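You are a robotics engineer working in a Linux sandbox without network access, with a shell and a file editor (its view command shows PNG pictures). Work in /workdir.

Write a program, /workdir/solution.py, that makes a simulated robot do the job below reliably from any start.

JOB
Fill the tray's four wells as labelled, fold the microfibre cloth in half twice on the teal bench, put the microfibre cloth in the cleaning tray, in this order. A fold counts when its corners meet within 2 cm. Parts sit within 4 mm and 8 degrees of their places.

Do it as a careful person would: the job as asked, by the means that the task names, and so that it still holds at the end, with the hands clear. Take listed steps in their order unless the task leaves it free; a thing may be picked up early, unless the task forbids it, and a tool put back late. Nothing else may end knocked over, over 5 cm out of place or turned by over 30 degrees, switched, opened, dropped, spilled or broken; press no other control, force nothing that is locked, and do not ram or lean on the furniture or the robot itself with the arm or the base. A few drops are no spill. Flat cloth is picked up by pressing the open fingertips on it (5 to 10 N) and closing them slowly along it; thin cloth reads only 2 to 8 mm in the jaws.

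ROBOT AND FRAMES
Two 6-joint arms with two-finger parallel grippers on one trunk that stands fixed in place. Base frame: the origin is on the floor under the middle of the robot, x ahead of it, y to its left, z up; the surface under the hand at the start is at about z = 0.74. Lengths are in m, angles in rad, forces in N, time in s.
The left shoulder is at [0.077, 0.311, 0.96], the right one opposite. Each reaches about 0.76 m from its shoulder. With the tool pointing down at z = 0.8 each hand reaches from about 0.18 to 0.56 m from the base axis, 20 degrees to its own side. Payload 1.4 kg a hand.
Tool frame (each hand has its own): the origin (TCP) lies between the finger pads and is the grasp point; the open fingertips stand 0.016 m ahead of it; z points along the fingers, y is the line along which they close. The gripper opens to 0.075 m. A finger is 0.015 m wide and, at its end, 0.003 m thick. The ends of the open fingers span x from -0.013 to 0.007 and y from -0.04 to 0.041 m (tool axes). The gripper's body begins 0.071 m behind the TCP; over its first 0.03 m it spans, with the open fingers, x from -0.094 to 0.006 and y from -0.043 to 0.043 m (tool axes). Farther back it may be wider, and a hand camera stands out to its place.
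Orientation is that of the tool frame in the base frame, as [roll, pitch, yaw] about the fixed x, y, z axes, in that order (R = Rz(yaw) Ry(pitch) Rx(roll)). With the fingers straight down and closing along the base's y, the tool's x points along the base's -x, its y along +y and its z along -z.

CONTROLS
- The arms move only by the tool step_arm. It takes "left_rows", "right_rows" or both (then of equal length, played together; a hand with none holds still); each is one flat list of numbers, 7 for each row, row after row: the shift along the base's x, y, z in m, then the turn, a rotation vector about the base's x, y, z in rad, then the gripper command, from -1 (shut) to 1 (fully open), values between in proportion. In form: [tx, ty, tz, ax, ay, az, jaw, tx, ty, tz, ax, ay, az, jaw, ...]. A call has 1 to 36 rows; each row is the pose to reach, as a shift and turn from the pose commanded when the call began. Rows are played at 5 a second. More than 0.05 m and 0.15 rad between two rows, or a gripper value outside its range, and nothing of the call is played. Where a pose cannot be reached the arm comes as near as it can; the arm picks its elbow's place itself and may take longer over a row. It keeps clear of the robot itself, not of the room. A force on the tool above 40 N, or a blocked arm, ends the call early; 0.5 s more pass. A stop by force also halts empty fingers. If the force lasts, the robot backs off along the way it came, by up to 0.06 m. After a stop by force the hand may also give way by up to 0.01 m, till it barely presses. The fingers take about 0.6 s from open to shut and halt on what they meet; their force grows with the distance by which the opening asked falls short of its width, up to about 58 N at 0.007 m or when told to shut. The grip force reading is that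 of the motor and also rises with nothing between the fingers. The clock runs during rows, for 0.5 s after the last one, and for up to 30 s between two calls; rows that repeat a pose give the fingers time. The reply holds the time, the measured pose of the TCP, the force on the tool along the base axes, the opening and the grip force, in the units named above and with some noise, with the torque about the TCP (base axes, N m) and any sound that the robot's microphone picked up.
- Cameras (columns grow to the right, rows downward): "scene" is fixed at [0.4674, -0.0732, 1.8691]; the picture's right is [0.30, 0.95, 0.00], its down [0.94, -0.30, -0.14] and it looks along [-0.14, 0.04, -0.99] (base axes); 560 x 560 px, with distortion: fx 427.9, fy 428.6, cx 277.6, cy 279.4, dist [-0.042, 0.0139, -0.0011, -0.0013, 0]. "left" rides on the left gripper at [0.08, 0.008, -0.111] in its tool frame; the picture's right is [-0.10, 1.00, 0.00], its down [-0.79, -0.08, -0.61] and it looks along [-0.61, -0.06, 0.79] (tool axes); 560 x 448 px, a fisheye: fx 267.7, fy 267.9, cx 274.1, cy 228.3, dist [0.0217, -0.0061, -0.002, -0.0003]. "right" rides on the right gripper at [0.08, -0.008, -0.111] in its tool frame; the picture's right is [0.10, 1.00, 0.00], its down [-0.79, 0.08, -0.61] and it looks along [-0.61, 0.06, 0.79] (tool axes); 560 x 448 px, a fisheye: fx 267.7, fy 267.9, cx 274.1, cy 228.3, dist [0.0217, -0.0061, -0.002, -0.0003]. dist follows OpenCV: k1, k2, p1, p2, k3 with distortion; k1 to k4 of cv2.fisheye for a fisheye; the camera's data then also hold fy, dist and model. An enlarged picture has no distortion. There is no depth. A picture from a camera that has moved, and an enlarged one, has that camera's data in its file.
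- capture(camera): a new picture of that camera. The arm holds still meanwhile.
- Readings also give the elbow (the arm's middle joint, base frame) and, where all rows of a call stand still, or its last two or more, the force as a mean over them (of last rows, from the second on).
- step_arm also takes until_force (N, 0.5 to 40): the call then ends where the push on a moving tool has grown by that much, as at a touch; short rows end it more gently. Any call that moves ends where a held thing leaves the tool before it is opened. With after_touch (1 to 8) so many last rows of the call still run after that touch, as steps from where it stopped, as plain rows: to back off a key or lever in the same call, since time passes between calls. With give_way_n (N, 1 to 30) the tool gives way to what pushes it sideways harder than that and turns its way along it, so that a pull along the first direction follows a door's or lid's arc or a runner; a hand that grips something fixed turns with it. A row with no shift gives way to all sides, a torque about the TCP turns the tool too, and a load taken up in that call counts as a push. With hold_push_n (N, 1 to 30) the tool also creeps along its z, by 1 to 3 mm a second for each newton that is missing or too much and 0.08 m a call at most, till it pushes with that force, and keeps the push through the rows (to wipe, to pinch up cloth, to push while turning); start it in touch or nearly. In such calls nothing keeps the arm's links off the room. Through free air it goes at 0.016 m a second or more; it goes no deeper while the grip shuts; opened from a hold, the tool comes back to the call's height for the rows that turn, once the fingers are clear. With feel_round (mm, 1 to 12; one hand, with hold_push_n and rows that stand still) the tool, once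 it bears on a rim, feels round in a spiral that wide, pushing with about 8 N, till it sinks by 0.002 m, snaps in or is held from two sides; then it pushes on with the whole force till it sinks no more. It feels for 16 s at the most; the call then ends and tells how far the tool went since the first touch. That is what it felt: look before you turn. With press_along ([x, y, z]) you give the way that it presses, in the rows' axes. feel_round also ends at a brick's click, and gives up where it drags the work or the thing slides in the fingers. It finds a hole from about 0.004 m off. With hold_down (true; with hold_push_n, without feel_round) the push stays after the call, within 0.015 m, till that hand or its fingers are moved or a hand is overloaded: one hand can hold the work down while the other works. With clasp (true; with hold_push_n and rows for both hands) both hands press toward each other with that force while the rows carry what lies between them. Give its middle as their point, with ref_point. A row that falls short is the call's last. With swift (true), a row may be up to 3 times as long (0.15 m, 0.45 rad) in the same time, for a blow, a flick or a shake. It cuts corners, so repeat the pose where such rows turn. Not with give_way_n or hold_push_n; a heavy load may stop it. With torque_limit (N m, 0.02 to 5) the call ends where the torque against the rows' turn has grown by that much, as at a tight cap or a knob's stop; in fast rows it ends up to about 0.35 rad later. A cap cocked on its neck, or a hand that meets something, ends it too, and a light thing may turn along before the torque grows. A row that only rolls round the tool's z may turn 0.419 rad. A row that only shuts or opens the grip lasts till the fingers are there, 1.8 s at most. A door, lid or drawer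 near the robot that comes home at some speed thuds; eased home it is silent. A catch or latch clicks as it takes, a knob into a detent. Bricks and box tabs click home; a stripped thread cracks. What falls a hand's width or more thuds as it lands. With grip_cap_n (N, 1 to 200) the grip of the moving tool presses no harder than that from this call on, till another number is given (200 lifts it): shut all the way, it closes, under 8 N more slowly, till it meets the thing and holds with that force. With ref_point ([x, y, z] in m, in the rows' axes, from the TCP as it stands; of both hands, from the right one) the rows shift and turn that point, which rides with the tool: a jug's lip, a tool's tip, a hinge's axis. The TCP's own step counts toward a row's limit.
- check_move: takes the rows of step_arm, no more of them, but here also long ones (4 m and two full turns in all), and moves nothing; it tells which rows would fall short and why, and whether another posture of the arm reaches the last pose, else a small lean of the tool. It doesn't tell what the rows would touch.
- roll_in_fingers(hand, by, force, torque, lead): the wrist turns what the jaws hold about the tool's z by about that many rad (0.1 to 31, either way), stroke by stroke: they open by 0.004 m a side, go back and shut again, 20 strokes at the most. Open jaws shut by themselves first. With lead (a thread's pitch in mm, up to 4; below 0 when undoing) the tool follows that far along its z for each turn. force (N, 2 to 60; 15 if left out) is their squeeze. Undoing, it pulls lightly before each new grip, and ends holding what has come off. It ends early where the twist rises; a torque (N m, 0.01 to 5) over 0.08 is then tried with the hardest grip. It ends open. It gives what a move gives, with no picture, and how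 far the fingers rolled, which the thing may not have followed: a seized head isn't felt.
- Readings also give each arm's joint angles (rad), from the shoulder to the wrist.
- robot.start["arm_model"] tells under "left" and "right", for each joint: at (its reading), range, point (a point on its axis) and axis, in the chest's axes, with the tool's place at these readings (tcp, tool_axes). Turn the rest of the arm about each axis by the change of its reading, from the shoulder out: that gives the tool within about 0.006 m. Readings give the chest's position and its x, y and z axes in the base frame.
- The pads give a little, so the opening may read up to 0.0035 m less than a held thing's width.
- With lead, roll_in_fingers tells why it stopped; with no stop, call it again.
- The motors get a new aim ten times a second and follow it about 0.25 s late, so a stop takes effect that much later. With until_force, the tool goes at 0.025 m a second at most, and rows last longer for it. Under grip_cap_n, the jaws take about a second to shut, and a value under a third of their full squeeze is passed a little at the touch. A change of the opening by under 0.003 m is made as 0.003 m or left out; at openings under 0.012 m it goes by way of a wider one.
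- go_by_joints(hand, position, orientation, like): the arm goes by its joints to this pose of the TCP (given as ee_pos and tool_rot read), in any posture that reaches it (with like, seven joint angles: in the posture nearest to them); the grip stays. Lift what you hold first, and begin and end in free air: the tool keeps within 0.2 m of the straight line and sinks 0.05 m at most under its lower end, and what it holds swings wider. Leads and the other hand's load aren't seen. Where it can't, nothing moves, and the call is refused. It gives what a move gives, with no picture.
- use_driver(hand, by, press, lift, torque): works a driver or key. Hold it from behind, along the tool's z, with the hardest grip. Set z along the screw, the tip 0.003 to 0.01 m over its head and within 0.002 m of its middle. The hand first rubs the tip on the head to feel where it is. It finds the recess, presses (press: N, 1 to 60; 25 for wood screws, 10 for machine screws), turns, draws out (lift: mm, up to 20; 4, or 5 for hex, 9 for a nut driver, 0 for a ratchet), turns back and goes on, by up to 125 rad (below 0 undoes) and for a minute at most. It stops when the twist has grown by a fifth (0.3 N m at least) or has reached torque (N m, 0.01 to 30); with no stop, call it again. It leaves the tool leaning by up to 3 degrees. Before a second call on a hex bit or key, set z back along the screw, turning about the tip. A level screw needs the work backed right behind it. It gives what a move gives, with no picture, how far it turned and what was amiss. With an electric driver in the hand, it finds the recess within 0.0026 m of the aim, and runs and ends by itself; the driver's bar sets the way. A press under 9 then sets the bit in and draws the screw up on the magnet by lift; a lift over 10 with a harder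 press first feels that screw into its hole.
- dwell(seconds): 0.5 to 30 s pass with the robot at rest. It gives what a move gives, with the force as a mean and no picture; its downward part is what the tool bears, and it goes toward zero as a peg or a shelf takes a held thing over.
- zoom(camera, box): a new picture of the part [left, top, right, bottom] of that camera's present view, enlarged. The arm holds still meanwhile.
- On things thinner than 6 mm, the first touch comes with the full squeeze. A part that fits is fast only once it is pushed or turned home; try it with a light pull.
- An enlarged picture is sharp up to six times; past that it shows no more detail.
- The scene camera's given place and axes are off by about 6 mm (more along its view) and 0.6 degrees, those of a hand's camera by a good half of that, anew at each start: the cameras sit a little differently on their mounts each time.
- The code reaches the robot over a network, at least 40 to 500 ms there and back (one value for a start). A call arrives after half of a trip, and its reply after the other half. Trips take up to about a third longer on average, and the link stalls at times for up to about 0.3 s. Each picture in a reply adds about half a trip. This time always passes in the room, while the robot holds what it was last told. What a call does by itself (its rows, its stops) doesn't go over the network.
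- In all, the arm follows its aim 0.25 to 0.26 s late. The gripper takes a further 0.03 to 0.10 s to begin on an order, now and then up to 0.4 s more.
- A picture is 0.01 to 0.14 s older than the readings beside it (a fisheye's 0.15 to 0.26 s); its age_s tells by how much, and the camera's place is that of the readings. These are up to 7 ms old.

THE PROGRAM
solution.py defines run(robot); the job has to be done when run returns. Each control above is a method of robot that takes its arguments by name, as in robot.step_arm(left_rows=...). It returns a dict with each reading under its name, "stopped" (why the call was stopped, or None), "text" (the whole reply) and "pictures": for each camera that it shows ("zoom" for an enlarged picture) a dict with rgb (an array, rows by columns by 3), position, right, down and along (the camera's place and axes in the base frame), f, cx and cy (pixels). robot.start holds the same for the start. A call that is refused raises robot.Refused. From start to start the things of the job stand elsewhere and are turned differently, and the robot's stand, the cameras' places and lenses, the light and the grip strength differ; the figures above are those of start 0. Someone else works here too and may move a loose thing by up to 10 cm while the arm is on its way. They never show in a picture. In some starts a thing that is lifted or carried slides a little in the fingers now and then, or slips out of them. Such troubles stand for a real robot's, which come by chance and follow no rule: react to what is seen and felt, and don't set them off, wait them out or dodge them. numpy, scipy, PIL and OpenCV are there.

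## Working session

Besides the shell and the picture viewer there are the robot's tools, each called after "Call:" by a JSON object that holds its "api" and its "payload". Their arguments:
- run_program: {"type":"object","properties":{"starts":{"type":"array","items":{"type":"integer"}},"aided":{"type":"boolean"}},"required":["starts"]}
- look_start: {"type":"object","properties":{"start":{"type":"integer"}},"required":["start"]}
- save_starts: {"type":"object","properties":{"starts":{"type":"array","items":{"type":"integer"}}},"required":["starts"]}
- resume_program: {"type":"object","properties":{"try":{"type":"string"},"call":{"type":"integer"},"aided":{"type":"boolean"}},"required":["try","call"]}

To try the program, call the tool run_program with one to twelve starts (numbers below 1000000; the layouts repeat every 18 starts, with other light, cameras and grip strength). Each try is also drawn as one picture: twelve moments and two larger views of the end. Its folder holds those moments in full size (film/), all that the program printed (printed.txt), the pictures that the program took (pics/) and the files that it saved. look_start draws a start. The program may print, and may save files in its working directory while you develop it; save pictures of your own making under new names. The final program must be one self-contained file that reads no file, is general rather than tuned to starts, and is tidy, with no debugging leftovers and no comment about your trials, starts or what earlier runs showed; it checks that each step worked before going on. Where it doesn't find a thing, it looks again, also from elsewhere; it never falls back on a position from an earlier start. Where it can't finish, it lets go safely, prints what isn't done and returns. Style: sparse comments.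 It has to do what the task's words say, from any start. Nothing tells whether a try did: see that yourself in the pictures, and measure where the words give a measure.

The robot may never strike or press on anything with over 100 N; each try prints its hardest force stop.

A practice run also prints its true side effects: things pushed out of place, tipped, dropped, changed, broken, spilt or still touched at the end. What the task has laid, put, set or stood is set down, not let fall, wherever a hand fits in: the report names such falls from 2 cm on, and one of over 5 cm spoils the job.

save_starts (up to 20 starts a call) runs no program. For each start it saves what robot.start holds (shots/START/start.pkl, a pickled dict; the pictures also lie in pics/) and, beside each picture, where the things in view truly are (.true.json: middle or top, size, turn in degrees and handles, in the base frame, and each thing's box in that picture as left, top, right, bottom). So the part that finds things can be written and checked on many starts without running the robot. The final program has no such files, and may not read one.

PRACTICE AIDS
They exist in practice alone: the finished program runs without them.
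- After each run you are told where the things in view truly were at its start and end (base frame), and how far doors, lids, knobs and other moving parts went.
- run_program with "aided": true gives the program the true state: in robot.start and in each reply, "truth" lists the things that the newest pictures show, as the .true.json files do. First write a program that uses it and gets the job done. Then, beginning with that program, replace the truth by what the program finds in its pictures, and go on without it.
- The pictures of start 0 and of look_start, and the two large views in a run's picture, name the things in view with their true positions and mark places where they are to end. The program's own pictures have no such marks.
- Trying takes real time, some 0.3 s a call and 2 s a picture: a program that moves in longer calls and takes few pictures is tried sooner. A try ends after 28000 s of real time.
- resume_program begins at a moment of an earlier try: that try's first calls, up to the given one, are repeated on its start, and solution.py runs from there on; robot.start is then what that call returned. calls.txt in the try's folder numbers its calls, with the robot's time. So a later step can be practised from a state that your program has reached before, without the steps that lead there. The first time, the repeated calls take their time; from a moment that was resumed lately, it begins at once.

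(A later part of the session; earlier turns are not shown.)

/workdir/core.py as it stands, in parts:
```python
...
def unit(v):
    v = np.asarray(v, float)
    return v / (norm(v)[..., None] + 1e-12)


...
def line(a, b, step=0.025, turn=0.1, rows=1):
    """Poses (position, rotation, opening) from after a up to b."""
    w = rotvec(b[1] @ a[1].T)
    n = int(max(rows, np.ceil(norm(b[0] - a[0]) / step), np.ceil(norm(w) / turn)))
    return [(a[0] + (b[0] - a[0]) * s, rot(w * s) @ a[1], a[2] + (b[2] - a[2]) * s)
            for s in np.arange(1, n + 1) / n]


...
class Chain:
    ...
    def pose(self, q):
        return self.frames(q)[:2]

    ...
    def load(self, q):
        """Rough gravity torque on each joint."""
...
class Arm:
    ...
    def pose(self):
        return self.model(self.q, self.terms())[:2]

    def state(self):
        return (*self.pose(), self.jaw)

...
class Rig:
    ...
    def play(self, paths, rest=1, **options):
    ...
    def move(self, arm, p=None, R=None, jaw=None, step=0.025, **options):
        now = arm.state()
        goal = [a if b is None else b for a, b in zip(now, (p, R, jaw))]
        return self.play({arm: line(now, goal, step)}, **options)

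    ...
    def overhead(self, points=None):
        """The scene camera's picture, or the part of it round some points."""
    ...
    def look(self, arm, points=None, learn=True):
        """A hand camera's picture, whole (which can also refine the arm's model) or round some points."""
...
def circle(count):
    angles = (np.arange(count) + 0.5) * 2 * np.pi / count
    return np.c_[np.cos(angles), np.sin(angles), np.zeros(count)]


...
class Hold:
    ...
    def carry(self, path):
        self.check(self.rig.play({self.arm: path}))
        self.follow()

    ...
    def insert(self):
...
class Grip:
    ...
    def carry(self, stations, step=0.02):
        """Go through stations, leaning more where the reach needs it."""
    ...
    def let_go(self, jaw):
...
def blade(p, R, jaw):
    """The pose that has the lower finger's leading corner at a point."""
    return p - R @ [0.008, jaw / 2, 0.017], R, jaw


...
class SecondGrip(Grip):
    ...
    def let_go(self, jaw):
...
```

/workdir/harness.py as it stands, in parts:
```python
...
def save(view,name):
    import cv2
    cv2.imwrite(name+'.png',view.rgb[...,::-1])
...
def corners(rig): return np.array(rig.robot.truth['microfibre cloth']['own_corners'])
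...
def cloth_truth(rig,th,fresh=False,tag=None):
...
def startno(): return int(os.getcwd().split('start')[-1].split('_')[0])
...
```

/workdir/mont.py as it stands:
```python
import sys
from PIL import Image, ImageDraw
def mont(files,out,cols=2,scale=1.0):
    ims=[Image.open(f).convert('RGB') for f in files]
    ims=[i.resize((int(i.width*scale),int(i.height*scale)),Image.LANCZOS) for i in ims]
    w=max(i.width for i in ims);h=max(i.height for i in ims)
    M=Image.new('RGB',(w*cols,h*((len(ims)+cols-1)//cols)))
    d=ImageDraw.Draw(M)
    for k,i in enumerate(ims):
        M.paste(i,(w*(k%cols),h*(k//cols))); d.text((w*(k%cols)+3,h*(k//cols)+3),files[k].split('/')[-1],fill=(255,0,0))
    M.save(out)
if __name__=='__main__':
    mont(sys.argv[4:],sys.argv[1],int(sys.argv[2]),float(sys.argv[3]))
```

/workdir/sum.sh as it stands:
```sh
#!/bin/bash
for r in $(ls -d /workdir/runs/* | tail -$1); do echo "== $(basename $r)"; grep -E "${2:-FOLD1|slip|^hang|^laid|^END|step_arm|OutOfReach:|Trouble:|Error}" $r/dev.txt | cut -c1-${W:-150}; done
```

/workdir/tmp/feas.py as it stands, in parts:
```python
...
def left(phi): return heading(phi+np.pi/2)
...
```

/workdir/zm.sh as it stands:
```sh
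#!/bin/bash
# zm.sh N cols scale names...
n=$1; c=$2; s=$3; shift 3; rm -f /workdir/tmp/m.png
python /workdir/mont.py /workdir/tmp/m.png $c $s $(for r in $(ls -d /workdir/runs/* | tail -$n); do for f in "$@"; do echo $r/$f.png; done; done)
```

View /workdir/tmp/m.png

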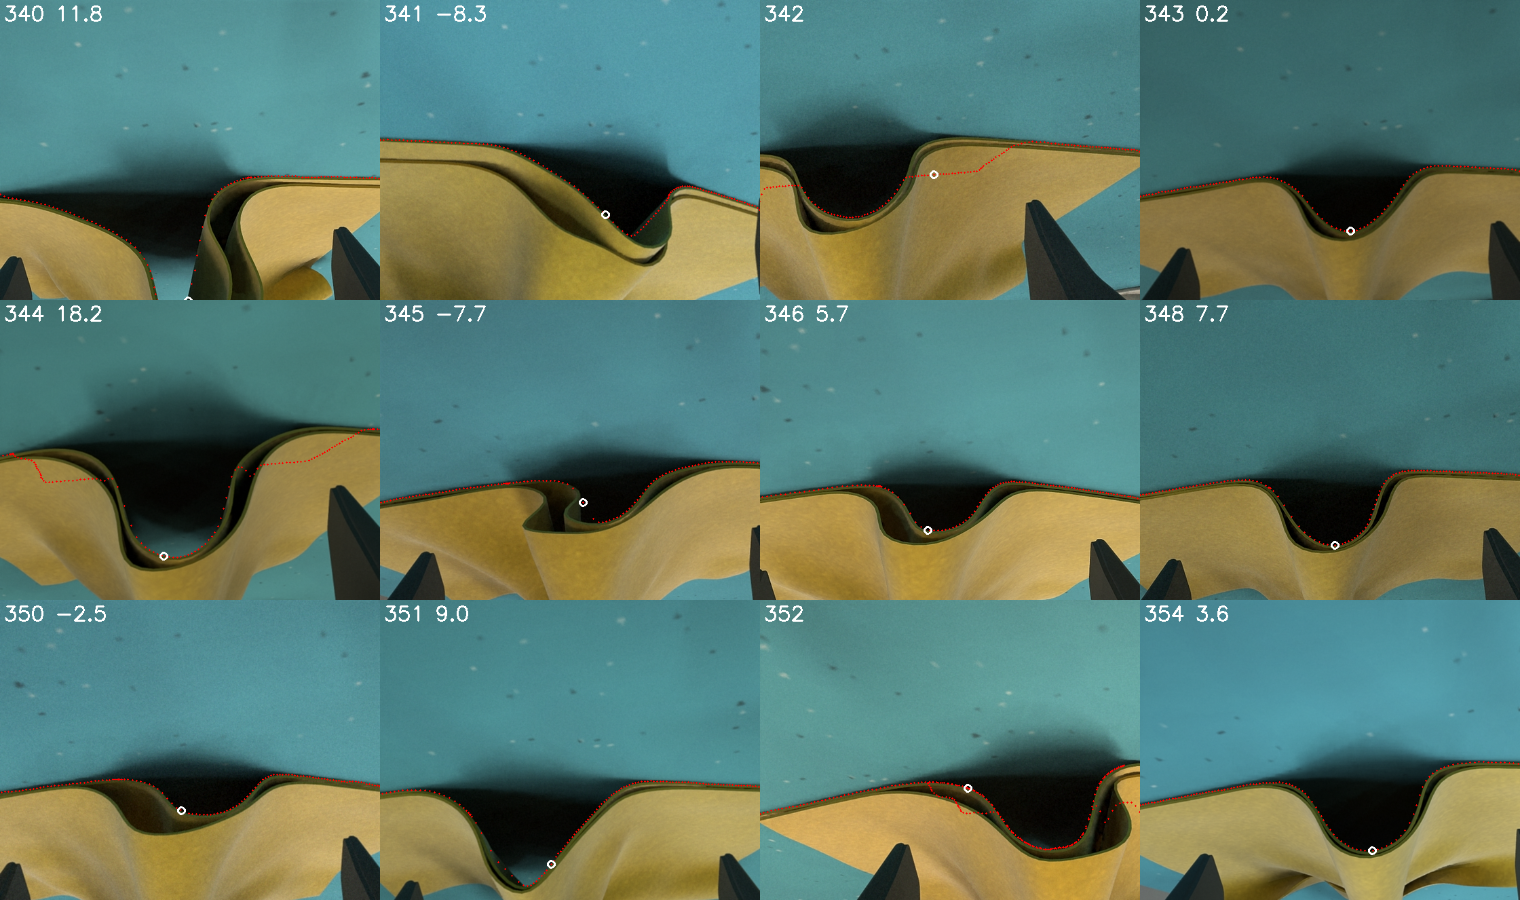

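```bash
cd /workdir
sed -i 's/ | cut -c1-\${W:-150}/ | grep -v "out of reach" | cut -c1-${W:-150}/' sum.sh
cat > solution.py <<'E'
import sys; sys.path.insert(0,'/workdir')
from exp import *
def pic(rig,tag):
    rig.overhead(); save(rig.overhead(np.array([0.4,0.08,0.745])+0.14*circle(4)),'k'+tag); save(rig.look(rig.left,learn=False),'h'+tag)
    say(tag,round(rig.left.opening*1e3,1),cloth_truth(rig,0.15))
@guarded
def run(robot):
    room,strip,grip=load(robot,'150' if startno()!=319 else '149','g2'); rig=room.rig; arm=rig.left
    end = np.array([0.365, 0.06, BENCH])
    grip.carry([np.r_[at(grip.station, BENCH + 0.15), grip.station[3:]]], 0.015)
    keys = [np.r_[end + run * X + height * UP, 0, lean, swing] for run, height, lean, swing in
           ((0.22, 0.15, 0.1, 0), (0.22, 0.125, 0.1, 0), (0.17, 0.11, 0.2, 0.1), (0.1, 0.06, 0.45, 0.7), (0.04, 0.02, 0.75, 1.2), (0, 0.014, 0.8, 1.3))]
    grip.carry(keys[:2]); grip.carry(keys[2:], 0.012); pic(rig,'0')
    p,R=arm.pose(); tip=p+R@[0.008,0,0.017]; C=corners(rig); say('tip',tip)
    out=unit(at(-R[:,2],0)); way=unit(at(C[[1,2]].mean(0)-tip-0.016*out,0)); J=0.025
    b=tip+0.03*way-0.003*out
    rig.play({arm:line(arm.state(),blade(tip,R,J),rows=4)+line(blade(tip,R,J),blade(b,R,J),0.005)}); pic(rig,'1')
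    for _ in range(3):
        jaw=arm.opening
        if not rig.play({arm:[blade(b,R,jaw*max(0,1-k/5)) for k in range(1,8)]},free=False): break
    pic(rig,'2')
    for k in '34':
        C=corners(rig); d=(C[[0,3]].mean(0)-C[[1,2]].mean(0))@unit(way-out)*0.75
        b=b+d*way; rig.move(arm,*blade(b,R,0.0),step=0.005); say('pull',d); pic(rig,k)
    grip.let_go(0.036); pic(rig,'5')
E
```

```text
(no output)
```

Call:
{"api": "resume_program", "payload": {"try": "149_start319", "call": 104, "aided": true}}

```text
start 319: the program ran to its end; ended at 229 s after 27 calls; force stops 0; side effects: ct blower on the floor; picture: runs/156_start319/film.png
truly, at the start (base frame, m): air blower middle [0.428, 0.336, 0.792], turned -25.0 degrees; screen cleaner middle [0.496, 0.273, 0.794], turned 86.0 degrees; dust brush middle [0.635, 0.372, 0.781], turned 60.0 degrees; swab tube middle [0.427, 0.242, 0.779], turned -82.0 degrees; microfibre cloth middle [0.448, 0.062, 0.742], its own corners [[0.271, 0.198, 0.741], [0.309, -0.113, 0.741], [0.625, -0.07, 0.741], [0.585, 0.232, 0.741]], 99% lying open; teal bench top [0.598, -0.275, 0.74], turned -90.0 degrees; tray top [0.413, -0.265, 0.744], turned -90.0 degrees; cleaning tray middle [0.45, -0.265, 0.754], turned -90.0 degrees
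truly, at the end (base frame, m): air blower middle [0.303, 1.302, 0.021], turned -11.0 degrees; screen cleaner middle [0.555, 0.462, 0.757], turned -57.0 degrees; dust brush middle [0.635, 0.372, 0.781], turned 60.0 degrees; swab tube middle [0.378, 0.299, 0.749], turned -40.0 degrees; microfibre cloth middle [0.385, 0.066, 0.746], its own corners [[0.411, 0.171, 0.743], [0.443, 0.154, 0.741], [0.437, 0.157, 0.744], [0.408, 0.161, 0.741]], 26% lying open; teal bench top [0.598, -0.275, 0.74], turned -90.0 degrees; tray top [0.413, -0.265, 0.744], turned -90.0 degrees; cleaning tray middle [0.45, -0.265, 0.754], turned -90.0 degrees
```

```bash
cd /workdir; W=170 ./sum.sh 1 "."; ./zm.sh 1 6 0.45 k0 k1 k2 k3 k4 k5 h0 h1 h2 h3 h4 h5
```

```text
== 156_start319
0 2.3 max 38 pairs 11  3 along [-11  16  13 -19] across [ 15 -11 -10   6] up [3 1 3 1] mid [444 164]
tip [0.3267 0.1091 0.768 ]
1 24.8 max 41 pairs 11  3 along [-13  18  15 -20] across [ 16 -11 -12   7] up [3 1 3 1] mid [442 155]
2 1.8 max 41 pairs 11  3 along [-13  18  15 -20] across [ 16 -11 -12   7] up [3 1 3 1] mid [442 155]
pull -0.02997171788262879
3 1.8 max 37 pairs 10  4 along [-12  17  13 -17] across [ 14 -10  -9   5] up [3 1 3 1] mid [437 157]
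pull -0.026072158107279357
4 1.8 max 35 pairs 10  4 along [-12  16  12 -16] across [12 -9 -6  3] up [3 1 3 1] mid [426 160]
5 15.6 max 36 pairs 10  7 along [-12  17  12 -17] across [12 -9 -6  3] up [3 1 4 1] mid [425 161]
```

View /workdir/tmp/m.png

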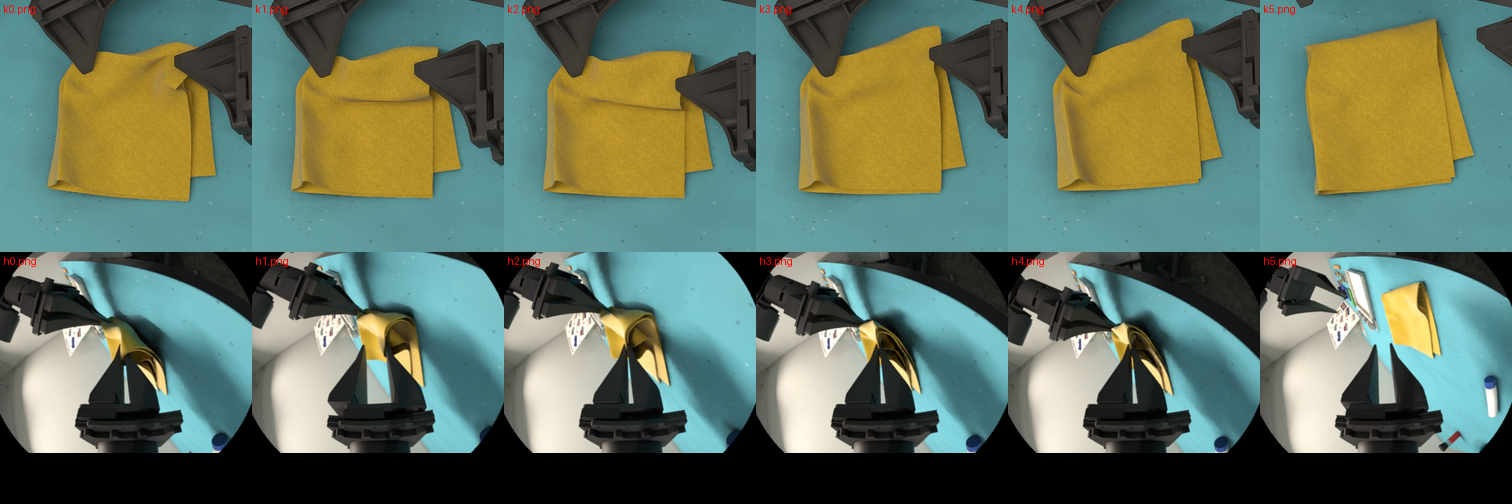

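```bash
cd /workdir; cat src/10_base.py src/30_arm.py src/60_sheet.py
```

```text
"""Fill the tray's wells, fold the cloth twice and lay it in the tray.

The scene camera maps the specks in the bench top. The hand cameras find themselves
on that map, which gives each arm's joint errors; all moves are planned in true poses.
"""
import copy
import re

import cv2
import numpy as np
from scipy import ndimage
from scipy.optimize import least_squares
from scipy.spatial import ConvexHull, cKDTree
from scipy.spatial.transform import Rotation

BENCH = 0.74
UP = np.array([0.0, 0.0, 1.0])
DOWN = np.diag([-1.0, 1.0, -1.0])
OPEN = 0.075
TIP = 0.016
JOINTS = [0, 1, 3, 4, 5, 6]


class Trouble(Exception):
    """A step that did not work."""


class OutOfReach(Trouble):
    """A move that the arm cannot make."""


# ---------------------------------------------------------------- geometry

def rot(v):
    return cv2.Rodrigues(np.asarray(v, float))[0]


def rotvec(R):
    return Rotation.from_matrix(R).as_rotvec()


def nearest_rotation(M):
    u, _, v = np.linalg.svd(np.asarray(M, float))
    return u @ v


def norm(v):
    return np.linalg.norm(v, axis=-1)


def unit(v):
    v = np.asarray(v, float)
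    return v / (norm(v)[..., None] + 1e-12)


def wrap(a):
    return (a + np.pi) % (2 * np.pi) - np.pi


def heading(a):
    return np.array([np.cos(a), np.sin(a), 0.0])


def bearing(v):
    return np.arctan2(v[1], v[0])


def at(p, z):
    return np.array([p[0], p[1], z])


def tool(yaw, tilt=0.0):
    """Fingers down, leaning by tilt toward the heading yaw, closing across it."""
    return rot([0, 0, yaw]) @ rot([0, -tilt, 0]) @ DOWN


def yaw_tilt(R):
    yaw = bearing(np.cross(R[:, 1], UP))
    return yaw, np.arctan2(R[:, 2] @ heading(yaw), -R[2, 2])


def skew(v):
    return np.cross(np.eye(3), np.asarray(v)[..., None, :])


def line(a, b, step=0.025, turn=0.1, rows=1):
    """Poses (position, rotation, opening) from after a up to b."""
    w = rotvec(b[1] @ a[1].T)
    n = int(max(rows, np.ceil(norm(b[0] - a[0]) / step), np.ceil(norm(w) / turn)))
    return [(a[0] + (b[0] - a[0]) * s, rot(w * s) @ a[1], a[2] + (b[2] - a[2]) * s)
            for s in np.arange(1, n + 1) / n]


def route(poses, **pace):
    return [p for a, b in zip(poses, poses[1:]) for p in line(a, b, **pace)]


class Chain:
    """Kinematics of one arm."""

    def __init__(self, model, chest):
        self.q0 = np.array(model['at'])[JOINTS]
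        self.limits = np.array(model['range'])[JOINTS]
        self.points = np.array(model['point'])[JOINTS] + chest
        self.axes = unit(np.array(model['axis'])[JOINTS])
        self.p0 = np.array(model['tcp']) + chest
        self.R0 = nearest_rotation(np.array(model['tool_axes']).T)

    def frames(self, q):
        R, t, points, axes = np.eye(3), np.zeros(3), [], []
        for point, axis, angle in zip(self.points, self.axes, q - self.q0):
            points.append(R @ point + t)
            axes.append(R @ axis)
            R = R @ rot(axis * angle)
            t = points[-1] - R @ point
        return R @ self.p0 + t, R @ self.R0, np.array(points), np.array(axes)

    def pose(self, q):
        return self.frames(q)[:2]

    def solve(self, p, R, q):
        """Joint angles for a pose, and how far they miss it."""
        for _ in range(30):
            now, turned, points, axes = self.frames(q)
            miss = np.r_[p - now, 0.2 * rotvec(R @ turned.T)]
            if np.abs(miss).max() < 3e-5:
                break
            J = np.vstack([np.cross(axes, now - points).T, 0.2 * axes.T])
            step = np.linalg.solve(J.T @ J + 1e-5 * np.eye(6), J.T @ miss)
            q = q + step * min(1.0, 0.4 / np.abs(step).max())
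            q[2] = max(q[2], 0.3)
        return q, norm(miss)

    def load(self, q):
        """Rough gravity torque on each joint."""
        p, _, points, axes = self.frames(q)
        centres = [points[0], (points[1] + points[2]) / 2, (points[2] + points[3]) / 2,
                   points[4], points[5], 0.7 * points[5] + 0.3 * p]
        masses = np.array([0.0, 1.2, 0.9, 0.4, 0.35, 0.7])
        levers = np.triu(np.ones((6, 6)))[..., None] * (np.array(centres) - points[:, None])
        return (axes * np.cross(masses @ levers, -9.8 * UP)).sum(1)


# ---------------------------------------------------------------- arms

# An arm's errors: joint offsets, sag under load and backlash, the camera's seat, and the
# tool's shift in the middle of its work space, where the readings are nearly right.
ERROR_MEAN = np.r_[0, -0.005, 0, 0, 0, 0, 0, 0.0007, 0, 0.0073, 0.007, 0,
                   -0.003, -0.0017, -0.0004, -0.0008, -0.003, -0.0018, np.zeros(9)]
ERROR_SPREAD = np.r_[0.008, 0.01, 0.01, 0.065, 0.05, 0.06, 1e-5, 0.0005, 0.0007, 0.003, 0.005, 0.003,
                     np.full(6, 0.001), np.full(3, 0.0006), np.full(3, 0.005), np.full(3, 0.0012)]
SCENE_SPREAD = np.array([0.006, 0.006, 0.012, 0.01, 0.01, 0.01])
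WOBBLE = np.diag(np.repeat([0.0006, 0.0025], 3) ** 2)
FRICTION = np.array([0.008, 0.024, 0.021, 0.021, 0.019, 0.015])
JERK = np.array([0.001, 0.0015, 0.004, 0.001, 0.001, 0.001])
STIFFNESS = np.array([80.0, 80.0, 80.0, 10.0, 10.0, 10.0])
FINGER_APEX = np.array([0.0058, 0.0395, 0.0160])


class Arm:
    def __init__(self, name, start):
        self.name, self.side = name, 1 if name == 'left' else -1
        self.chain = Chain(start['arm_model'][name], np.array(start['chest position']))
        self.shoulder = self.chain.points[0]
        self.read(start)
        middle = self.chain.solve(np.array([0.4, 0.3 * self.side, 0.85]), DOWN, self.q)[0]
        self.middle = middle, np.array([np.ones(6), self.chain.load(middle), np.zeros(6)])
        self.fixes = []
        self.adopt(ERROR_MEAN)
        self.aim, self.jaw = self.q.copy(), self.opening
        self.friction, self.droop = FRICTION, np.zeros(6)
        self.plain = View(start['pictures'][name])
        p, R = self.chain.pose(self.q)
        self.mount = R.T @ (self.plain.p - p), R.T @ self.plain.R

    def read(self, reply):
        p = np.array(reply[self.name + '_ee_pos'])
        R = Rotation.from_euler('xyz', reply[self.name + '_tool_rot']).as_matrix()
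        q = np.array(reply[self.name + '_joint angles'])[JOINTS]
        exact, miss = self.chain.solve(p, R, q)
        self.q = exact if miss < 1e-3 and np.abs(exact - q).max() < 0.01 else q
        self.opening = reply[self.name + '_opening']
        self.grip = reply[self.name + '_grasp_force']
        self.force = np.array(reply[self.name + '_ft_force'])

    def adopt(self, errors):
        self.errors, self.shift = errors, np.zeros(3)
        p, _, self.middle_gradient = self.model(*self.middle)
        self.shift = self.chain.pose(self.middle[0])[0] - p + errors[24:]

    def edge(self):
        """Where each joint stands in its friction's dead band, from -1 to 1."""
        return np.clip((self.aim - self.q - self.droop) / self.friction, -1, 1)

    def lag(self):
        """How far the tool trails its aim, beyond what friction and droop explain."""
        return norm(self.chain.pose(self.aim - self.droop - self.edge() * self.friction)[0] - self.chain.pose(self.q)[0])

    def terms(self):
        return np.array([np.ones(6), self.chain.load(self.q), self.edge()])

    def model(self, q, terms):
        """The tool's true pose at these readings, and its gradient by the joints' errors."""
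        p, R, points, axes = self.chain.frames(q + (terms * self.errors[:18].reshape(3, 6)).sum(0))
        J = np.vstack([np.cross(axes, p - points).T, axes.T])
        return p + self.shift, R, np.hstack([J * term for term in terms])

    def pose(self):
        return self.model(self.q, self.terms())[:2]

    def state(self):
        return (*self.pose(), self.jaw)

    def camera(self, p, R):
        return p + R @ (self.mount[0] + self.errors[18:21]), R @ rot(self.errors[21:24]) @ self.mount[1]

    def view_from(self, p, R):
        self.plain.p, self.plain.R = self.camera(p, R)
        return self.plain

    def joints(self, p, R, near=None):
        """Readings at which the tool truly has this pose, or None."""
        if near is None:
            swing = self.side * -bearing(p - self.shoulder)
            roll = wrap(yaw_tilt(R)[0] - bearing(p - self.shoulder))
            near = np.array([swing, 0.8, 1.2, 1.0, 1.57, self.side * roll])
        q, miss = self.chain.solve(p - self.shift, R, near + self.errors[:6])
        q = q - self.errors[:6] - self.errors[6:12] * self.chain.load(q)
        room = np.minimum(q - self.chain.limits[:, 0], self.chain.limits[:, 1] - q)
        return q if miss < 5e-4 and room.min() > 0.02 and q[2] > 0.38 else None

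    def misfit(self, fix):
        """How far a camera fix lies from the error model, and the model's gradient."""
        p, R, J = self.model(fix['q'], fix['terms'])
        J[:3] -= self.middle_gradient[:3]
        cp, cR = self.camera(p, R)
        turn = fix['pose'][1] @ cR.T
        miss = np.r_[fix['pose'][0] + turn @ (p - cp) - p, rotvec(turn)]
        seat = np.block([[R, skew(cp - p) @ R], [np.zeros((3, 3)), R]])
        return miss, np.hstack([J, seat, np.eye(6)[:, :3]])

    def strain(self, force, spot=np.zeros(3)):
        """The lead of the joints that makes a spot of the tool push with this force."""
        p, R, points, axes = self.chain.frames(self.q)
        return np.cross(axes, p + R @ spot - points) @ force / STIFFNESS

    def aims(self, path):
        """Joint aims for a path: each joint is led by its friction."""
        q, led, way, out = self.q, self.q, self.edge(), []
        for p, R, jaw in path:
            target = self.joints(p, R, q)
            if target is None:
                raise OutOfReach(f'the {self.name} hand cannot reach {np.round(p, 2)}')
            moves = np.abs(target - led) > 0.0015
            way, led = np.where(moves, np.sign(target - led), way), np.where(moves, target, led)
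            aim = target + self.droop + way * (self.friction - self.errors[12:18])
            out.append((np.clip(aim, self.chain.limits[:, 0] + 0.002, self.chain.limits[:, 1] - 0.002), jaw))
            q = target
        return out

    def nudge(self, p, R):
        """The aim for a small correction, by the joints that make it most surely."""
        now, turned, J = self.model(self.q, self.terms())
        weights = np.array([1.0, 1.0, 0.5, 0.05, 0.05, 0.05])
        miss, J = np.r_[p - now, rotvec(R @ turned.T)] * weights, J[:, :6] * weights[:, None]
        edge, options = self.edge(), []
        for chosen in np.ndindex(2, 2, 2, 2, 2, 2):
            moving, step = np.array(chosen, bool), np.zeros(6)
            A = J[:, moving]
            step[moving] = np.linalg.solve(A.T @ A + 1e-4 * np.eye(A.shape[1]), A.T @ miss)
            doubt = moving * norm(J.T) * (JERK + 0.03 * self.friction * (1 - edge * np.sign(step)))
            options.append((norm(np.r_[miss - J @ step, doubt]), step))
        step = min(options, key=lambda option: option[0])[1]
        slack = np.sign(step) - edge * (step != 0)
        return self.aim + step + slack * (0.95 * self.friction - self.errors[12:18])


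def finger_shift(view, mount):
    """Shift and roll of the camera's seat that put the open fingertips where they are seen."""
    p, R = mount
    centre = FINGER_APEX * [1, 0, 1]
    across = np.array([0.0, 1.0, 0.0])
    sight = unit((centre - p) * [1, 0, 1])
    back = np.cross(across, sight)
    back *= -np.sign(back[2])
    view.p, view.R = p, R
    span, found = np.arange(-0.012, 0.012, 0.0001), []
    grey = cv2.GaussianBlur(view.rgb.astype(np.float32).mean(2), (0, 0), 0.6)
    for side in (-1, 1):
        grid = centre + (side * FINGER_APEX[1] + span)[None, :, None] * across + span[:, None, None] * back
        patch = sample(grey, view.project(grid))
        dark, light = np.percentile(patch[-30:], 10), np.median(patch[:120])
        labels = ndimage.label(patch < (dark + light) / 2)[0]
        finger = labels == np.bincount(labels[-1], minlength=2)[1:].argmax() + 1
        rows = np.nonzero(finger.sum(1) >= 10)[0]
        if light < 1.5 * dark + 8 or len(rows) < 50 or rows[0] < 30:
            return None
        y, x = np.nonzero(finger[rows[0]:rows[0] + 30])
        if not 700 < len(x) < 1500:
            return None
        found.append([side * FINGER_APEX[1] + span[0] + 0.0001 * x.mean(), span[0] + 0.0001 * (rows[0] + y.mean())])
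    (y0, h0), (y1, h1) = found
    scale = 2 * FINGER_APEX[1] / (y1 - y0)
    seen = centre + (y0 + y1) / 2 * across + ((h0 + h1) / 2 - 0.0017) * back
    roll = rot(np.cross(unit((y1 - y0) * across + (h1 - h0) * back), across))
    return np.r_[centre - scale * roll @ (seen - p) - p, rotvec(roll)]


class Rig:
    """The robot, moved and read in true poses."""

    def __init__(self, robot):
        self.robot = robot
        self.left, self.right = self.arms = [Arm(name, robot.start) for name in ('left', 'right')]
        self.scene = View(robot.start['pictures']['scene'])
        self.map = SpeckMap(self.scene)
        self.calibrated = False

    @staticmethod
    def _steps(aims):
        """Rows of joint aims, split until each is short enough for the robot."""
        def split(a, b):
            for arm in aims:
                (p0, R0), (p1, R1) = arm.chain.pose(a[arm][0]), arm.chain.pose(b[arm][0])
                if norm(p1 - p0) > 0.047 or norm(rotvec(R1 @ R0.T)) > 0.143:
                    middle = {arm: ((a[arm][0] + b[arm][0]) / 2, b[arm][1]) for arm in aims}
                    return split(a, middle) + split(middle, b)
            return [b]

        steps = [{arm: (arm.aim, arm.jaw) for arm in aims}]
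        for i in range(max(len(a) for a in aims.values())):
            steps += split(steps[-1], {arm: a[min(i, len(a) - 1)] for arm, a in aims.items()})
        return steps[1:]

    @staticmethod
    def _rows(steps):
        rows = {}
        for arm in steps[0]:
            p0, R0 = arm.chain.pose(arm.aim)
            poses = [(*arm.chain.pose(step[arm][0]), step[arm][1]) for step in steps]
            rows[arm.name + '_rows'] = [float(v) for p, R, jaw in poses for v in
                                        (*(p - p0), *rotvec(R @ R0.T), np.clip(2 * jaw / OPEN - 1, -1, 1))]
        return rows

    def send(self, aims, free=True, **options):
        """Play joint aims; returns why the robot stopped, if it did."""
        steps = self._steps(aims)
        for chunk in np.array_split(np.array(steps), -(-len(steps) // 36)):
            reply = self.robot.step_arm(**self._rows(chunk), **options)
            stop = reply['stopped']
            short = dict(re.findall(r'(left|right) hand out of reach[^:]*: rows? (\d+)', reply['text']))
            for arm in self.arms:
                before = arm.q
                arm.read(reply)
                if arm in aims and short and not stop:
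                    arm.aim, arm.jaw = chunk[min(map(int, short.values())) - 1][arm]
                    if arm.name in short:
                        arm.aim = arm.q + arm.droop + np.clip(arm.aim - arm.q - arm.droop, -arm.friction, arm.friction)
< truncated lines 360-390 >
...     arm.jaw = arm.opening if steps[-1][1] > arm.opening else max(steps[-1][1], 0.0)

    def allows(self, arm, path):
        """Whether the robot finds a swing to a path's start, and the path, within reach and clear of its body."""
        q, steps = None, []
        for p, R, jaw in path:
            q = arm.joints(p, R, q)
            if q is None:
                return False
            steps += [{arm: (aim, jaw)} for aim in ([q] if steps else np.linspace(arm.aim, q, 8)[1:])]
        try:
            return 'fall short' not in self.robot.check_move(**self._rows(steps))['text']
        except self.robot.Refused:
            return True

    def play(self, paths, rest=1, **options):
        aims = {}
        for arm, path in paths.items():
            before = path[-2] if len(path) > 1 else arm.state()
            ease = [line(before, path[-1], 1, 1, 10)[i] for i in (5, 8, 9)]
            far = norm(path[-1][0] - before[0]) > 0.008 or norm(rotvec(path[-1][1] @ before[1].T)) > 0.03
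            aims[arm] = arm.aims(path[:-1] + ease if far else path)
        count = max(len(a) for a in aims.values()) + rest
        return self.send({arm: a + a[-1:] * (count - len(a)) for arm, a in aims.items()}, **options)

    def move(self, arm, p=None, R=None, jaw=None, step=0.025, **options):
        now = arm.state()
        goal = [a if b is None else b for a, b in zip(now, (p, R, jaw))]
        return self.play({arm: line(now, goal, step)}, **options)

    def settle(self, goals, within=0.0007, tries=5):
        """Nudge hands onto their poses."""
        for _ in range(tries):
            off = {arm: goal for arm, goal in goals.items() if norm((arm.pose()[0] - goal[0]) * [1, 1, 0.4]) > within
                   or norm(rotvec(goal[1] @ arm.pose()[1].T)) > 0.02 + 5 * within}
            if not off or self.send({arm: [(arm.nudge(*goal[:2]), arm.jaw)] * 2 for arm, goal in off.items()}):
                return

    def relax(self, *arms):
        """Stop pushing."""
        self.send({arm: [(arm.aim + (arm.q + arm.droop - arm.aim) * s, arm.jaw) for s in (0.5, 1, 1)] for arm in arms},
                  free=False)

    def feel_friction(self):
        """Rock all joints to find how far each lags its aim."""
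        lags = []
        for way in (1, -1):
            self.send({arm: [(arm.aim + way * (2 * arm.friction + 0.04 * s), arm.jaw) for s in (0, 0.5, 0.8, 0.95, 1, 1)]
                       for arm in self.arms}, free=False)
            lags.append([arm.aim - arm.q for arm in self.arms])
        for arm, ahead, back in zip(self.arms, *lags):
            arm.friction, arm.droop = np.clip((ahead - back) / 2, 0.5 * FRICTION, 2 * FRICTION), (ahead + back) / 2

    def swing(self, goals):
        """Go by the joints through free air."""
        aims = {}
        for arm, (p, R, jaw) in goals.items():
            q = arm.joints(p, R)
            if q is None:
                raise OutOfReach(f'the {arm.name} hand cannot reach {np.round(p, 2)}')
            q = q + arm.droop + np.sign(q - arm.q) * arm.friction
            n = max(2, int(np.abs(q - arm.aim).max() / 0.085) + 2)
            shares = np.sin(np.linspace(0, np.pi / 2, n + 1)[1:]) * 0.5 + np.arange(1, n + 1) / n * 0.5
            aims[arm] = [(arm.aim + (q - arm.aim) * s, jaw) for s in (*shares, 1, 1)]
        return self.send(aims)

    def grip(self, jaws, rows=3, rest=2, **options):
        return self.send({arm: [(arm.aim, arm.jaw + (jaw - arm.jaw) * min(1, k / rows)) for k in range(1, rows + rest + 1)]
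                          for arm, jaw in jaws.items()}, **options)

    def overhead(self, points=None):
        """The scene camera's picture, or the part of it round some points."""
        if points is None:
            view = View(self.robot.capture(camera='scene')['pictures']['scene'])
        else:
            view = View(self.robot.zoom(camera='scene', box=self.scene.box(points))['pictures']['zoom'])
        view.p, view.R = self.map.p, self.map.R
        return view

    def look(self, arm, points=None, learn=True):
        """A hand camera's picture, whole (which can also refine the arm's model) or round some points."""
        if points is None:
            view = View(self.robot.capture(camera=arm.name)['pictures'][arm.name])
        else:
            box = arm.view_from(*arm.pose()).box(points)
            view = View(self.robot.zoom(camera=arm.name, box=box)['pictures']['zoom'])
        view.p, view.R = arm.camera(*arm.pose())
        if points is None and learn:
            spread = (0.004, 0.015) if len(arm.fixes) > 2 else (0.006, 0.06)
            found = self.map.locate(view, arm.pose()[0], *spread)
            if found:
                arm.fixes.append(dict(q=arm.q, terms=arm.terms(), pose=found[0], C=found[1], follows=found[2],
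                                      pivot=arm.pose()[0]))
                del arm.fixes[14:-30]
                self.fit([arm])
                view.p, view.R = arm.camera(*arm.pose())
        view.hand = (*arm.pose(), arm.opening)
        return view

    def fit(self, arms):
        """Fit the arms' errors to their fixes; until calibrated, the scene camera's pose too."""
        size = len(ERROR_MEAN)
        spread = np.r_[np.tile(ERROR_SPREAD, len(arms)), SCENE_SPREAD * (1e-4 if self.calibrated else 1)]
        scene = np.zeros(6)
        for _ in range(2 if self.calibrated else 4):
            H = np.diag(spread ** -2.0)
            g = -H @ np.concatenate([arm.errors - ERROR_MEAN for arm in arms] + [scene])
            for i, arm in enumerate(arms):
                for fix in arm.fixes:
                    miss, J = arm.misfit(fix)
                    miss = miss + fix['follows'] @ scene
                    A = np.zeros((6, len(spread)))
                    A[:, i * size:(i + 1) * size], A[:, -6:] = J, -fix['follows']
                    W = np.linalg.inv(fix['C'] + WOBBLE)
                    if self.calibrated:
                        W /= max(1.0, miss @ W @ miss / 15)
                    H, g = H + A.T @ W @ A, g + A.T @ W @ miss
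            step = np.linalg.solve(H, g)
            for i, arm in enumerate(arms):
                arm.adopt(arm.errors + step[i * size:(i + 1) * size])
            scene = scene + step[-6:]
        return scene

    def park(self, *arms):
        goals = {arm: (np.array([0.13, 0.57 * arm.side, 1.0]), tool(1.2 * arm.side, 0.3), arm.jaw) for arm in arms}
        goals = {arm: goal for arm, goal in goals.items() if norm(arm.pose()[0] - goal[0]) > 0.06}
        if goals:
            self.rise(*goals)
            for _ in range(3):
                stop = self.swing(goals)
                if not stop:
                    break
                for arm in goals:
                    arm.aim = arm.q.copy()
                    arm.droop *= stop != 'it met something'
                self.send({arm: [(arm.aim - [0.3, 0, 0, 0, 0, 0] * np.array(s), arm.jaw) for s in (0.3, 0.6, 1)] for arm in goals})

    def rise(self, *arms, height=0.93):
        """Lift hands straight up, drawing in and leaning out as far as the reach needs."""
        paths = {}
        for arm in arms:
            path = [arm.state()]
            while path[-1][0][2] < height - 0.005:
                p, R, jaw = path[-1]
                out = unit(at(p - arm.shoulder, 0))
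                ways = [(p + 0.02 * UP - pull * out, rot(lean * np.cross(out, UP)) @ R, jaw)
                        for pull, lean in ((0, 0), (0, 0.04), (0.01, 0.06), (0.025, 0.08), (-0.01, -0.06))]
                way = next((w for w in ways if arm.joints(w[0], w[1]) is not None), None)
                if way is None:
                    break
                path.append(way)
            if len(path) > 1:
                paths[arm] = path[1:]
        if paths:
            self.play(paths, rest=0)

    def survey(self):
        """Add the bench's specks within reach to the map."""
        self.scene = whole = self.overhead()
        bench = teal(whole.rgb)
        half = 0.21 * whole.f[0] / (whole.p[2] - BENCH)
        pixels = np.argwhere(bench)[::37, ::-1]
        places = whole.ground(pixels)
        pixels = pixels[(places[:, 0] < 0.9) & (np.abs(places[:, 1]) < 0.58)]
        total = len(pixels)
        while len(pixels) > 0.04 * total:
            centres = np.clip(pixels[::7], half, np.array(bench.shape[::-1]) - 1 - half)
            covered = np.abs(pixels[None] - centres[:, None]).max(2) < half - 2
            best = covered.sum(1).argmax()
            if not covered[best].any():
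                break
            box = [int(v) for v in np.r_[centres[best] - half, centres[best] + half]]
            self.map.add(View(self.robot.zoom(camera='scene', box=box)['pictures']['zoom']))
            pixels = pixels[~covered[best]]

    def calibrate(self):
        """Find the arms' joint errors, the cameras' seats and the scene camera's true pose."""
        self.park(*self.arms)
        self.survey()
        seats = {arm: [] for arm in self.arms}
        stations = [(0.40, 0.33, 0.93, -0.5, 0.25), (0.55, 0.27, 0.92, 0.1, 0.55), (0.47, 0.15, 0.91, 0.5, 0.35),
                    (0.44, 0.17, 0.90, -0.9, 0.15), (0.34, 0.19, 0.91, 0.0, 0.05), (0.50, 0.20, 0.90, -0.2, 0.35),
                    (0.48, 0.28, 0.91, -0.7, 0.35), (0.38, 0.22, 0.92, 0.3, 0.2)]
        for n, (x, y, z, yaw, tilt) in enumerate(stations):
            if n >= 5 and all(len(arm.fixes) >= 4 and len(seats[arm]) >= 2 for arm in self.arms):
                break
            self.swing({arm: (np.array([x, y * arm.side, z]), tool(yaw * arm.side, tilt), OPEN) for arm in self.arms})
            if n == 0:
                self.feel_friction()
            for arm in self.arms:
                self.look(arm)
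                if len(seats[arm]) < 3:
                    p, R = arm.pose()
                    seat = finger_shift(self.look(arm, p + np.array([[0, 0.052, TIP], [0, -0.052, TIP]]) @ R.T), arm.mount)
                    if seat is not None:
                        seats[arm].append(seat)
        for arm in self.arms:
            if len(arm.fixes) < 3:
                raise Trouble(f'the {arm.name} camera does not find the bench')
            if seats[arm]:
                seat = np.median(seats[arm], axis=0)
                arm.mount = arm.mount[0] + seat[:3], rot(seat[3:]) @ arm.mount[1]
        scene = self.fit(self.arms)
        self.map.place(*moved(self.map.p, self.map.R, scene, self.map.p))
        self.scene.p, self.scene.R = self.map.p, self.map.R
        for arm in self.arms:
            for fix in arm.fixes:
                fix['pose'] = moved(*fix['pose'], fix['follows'] @ scene, fix['pivot'])
        self.calibrated = True


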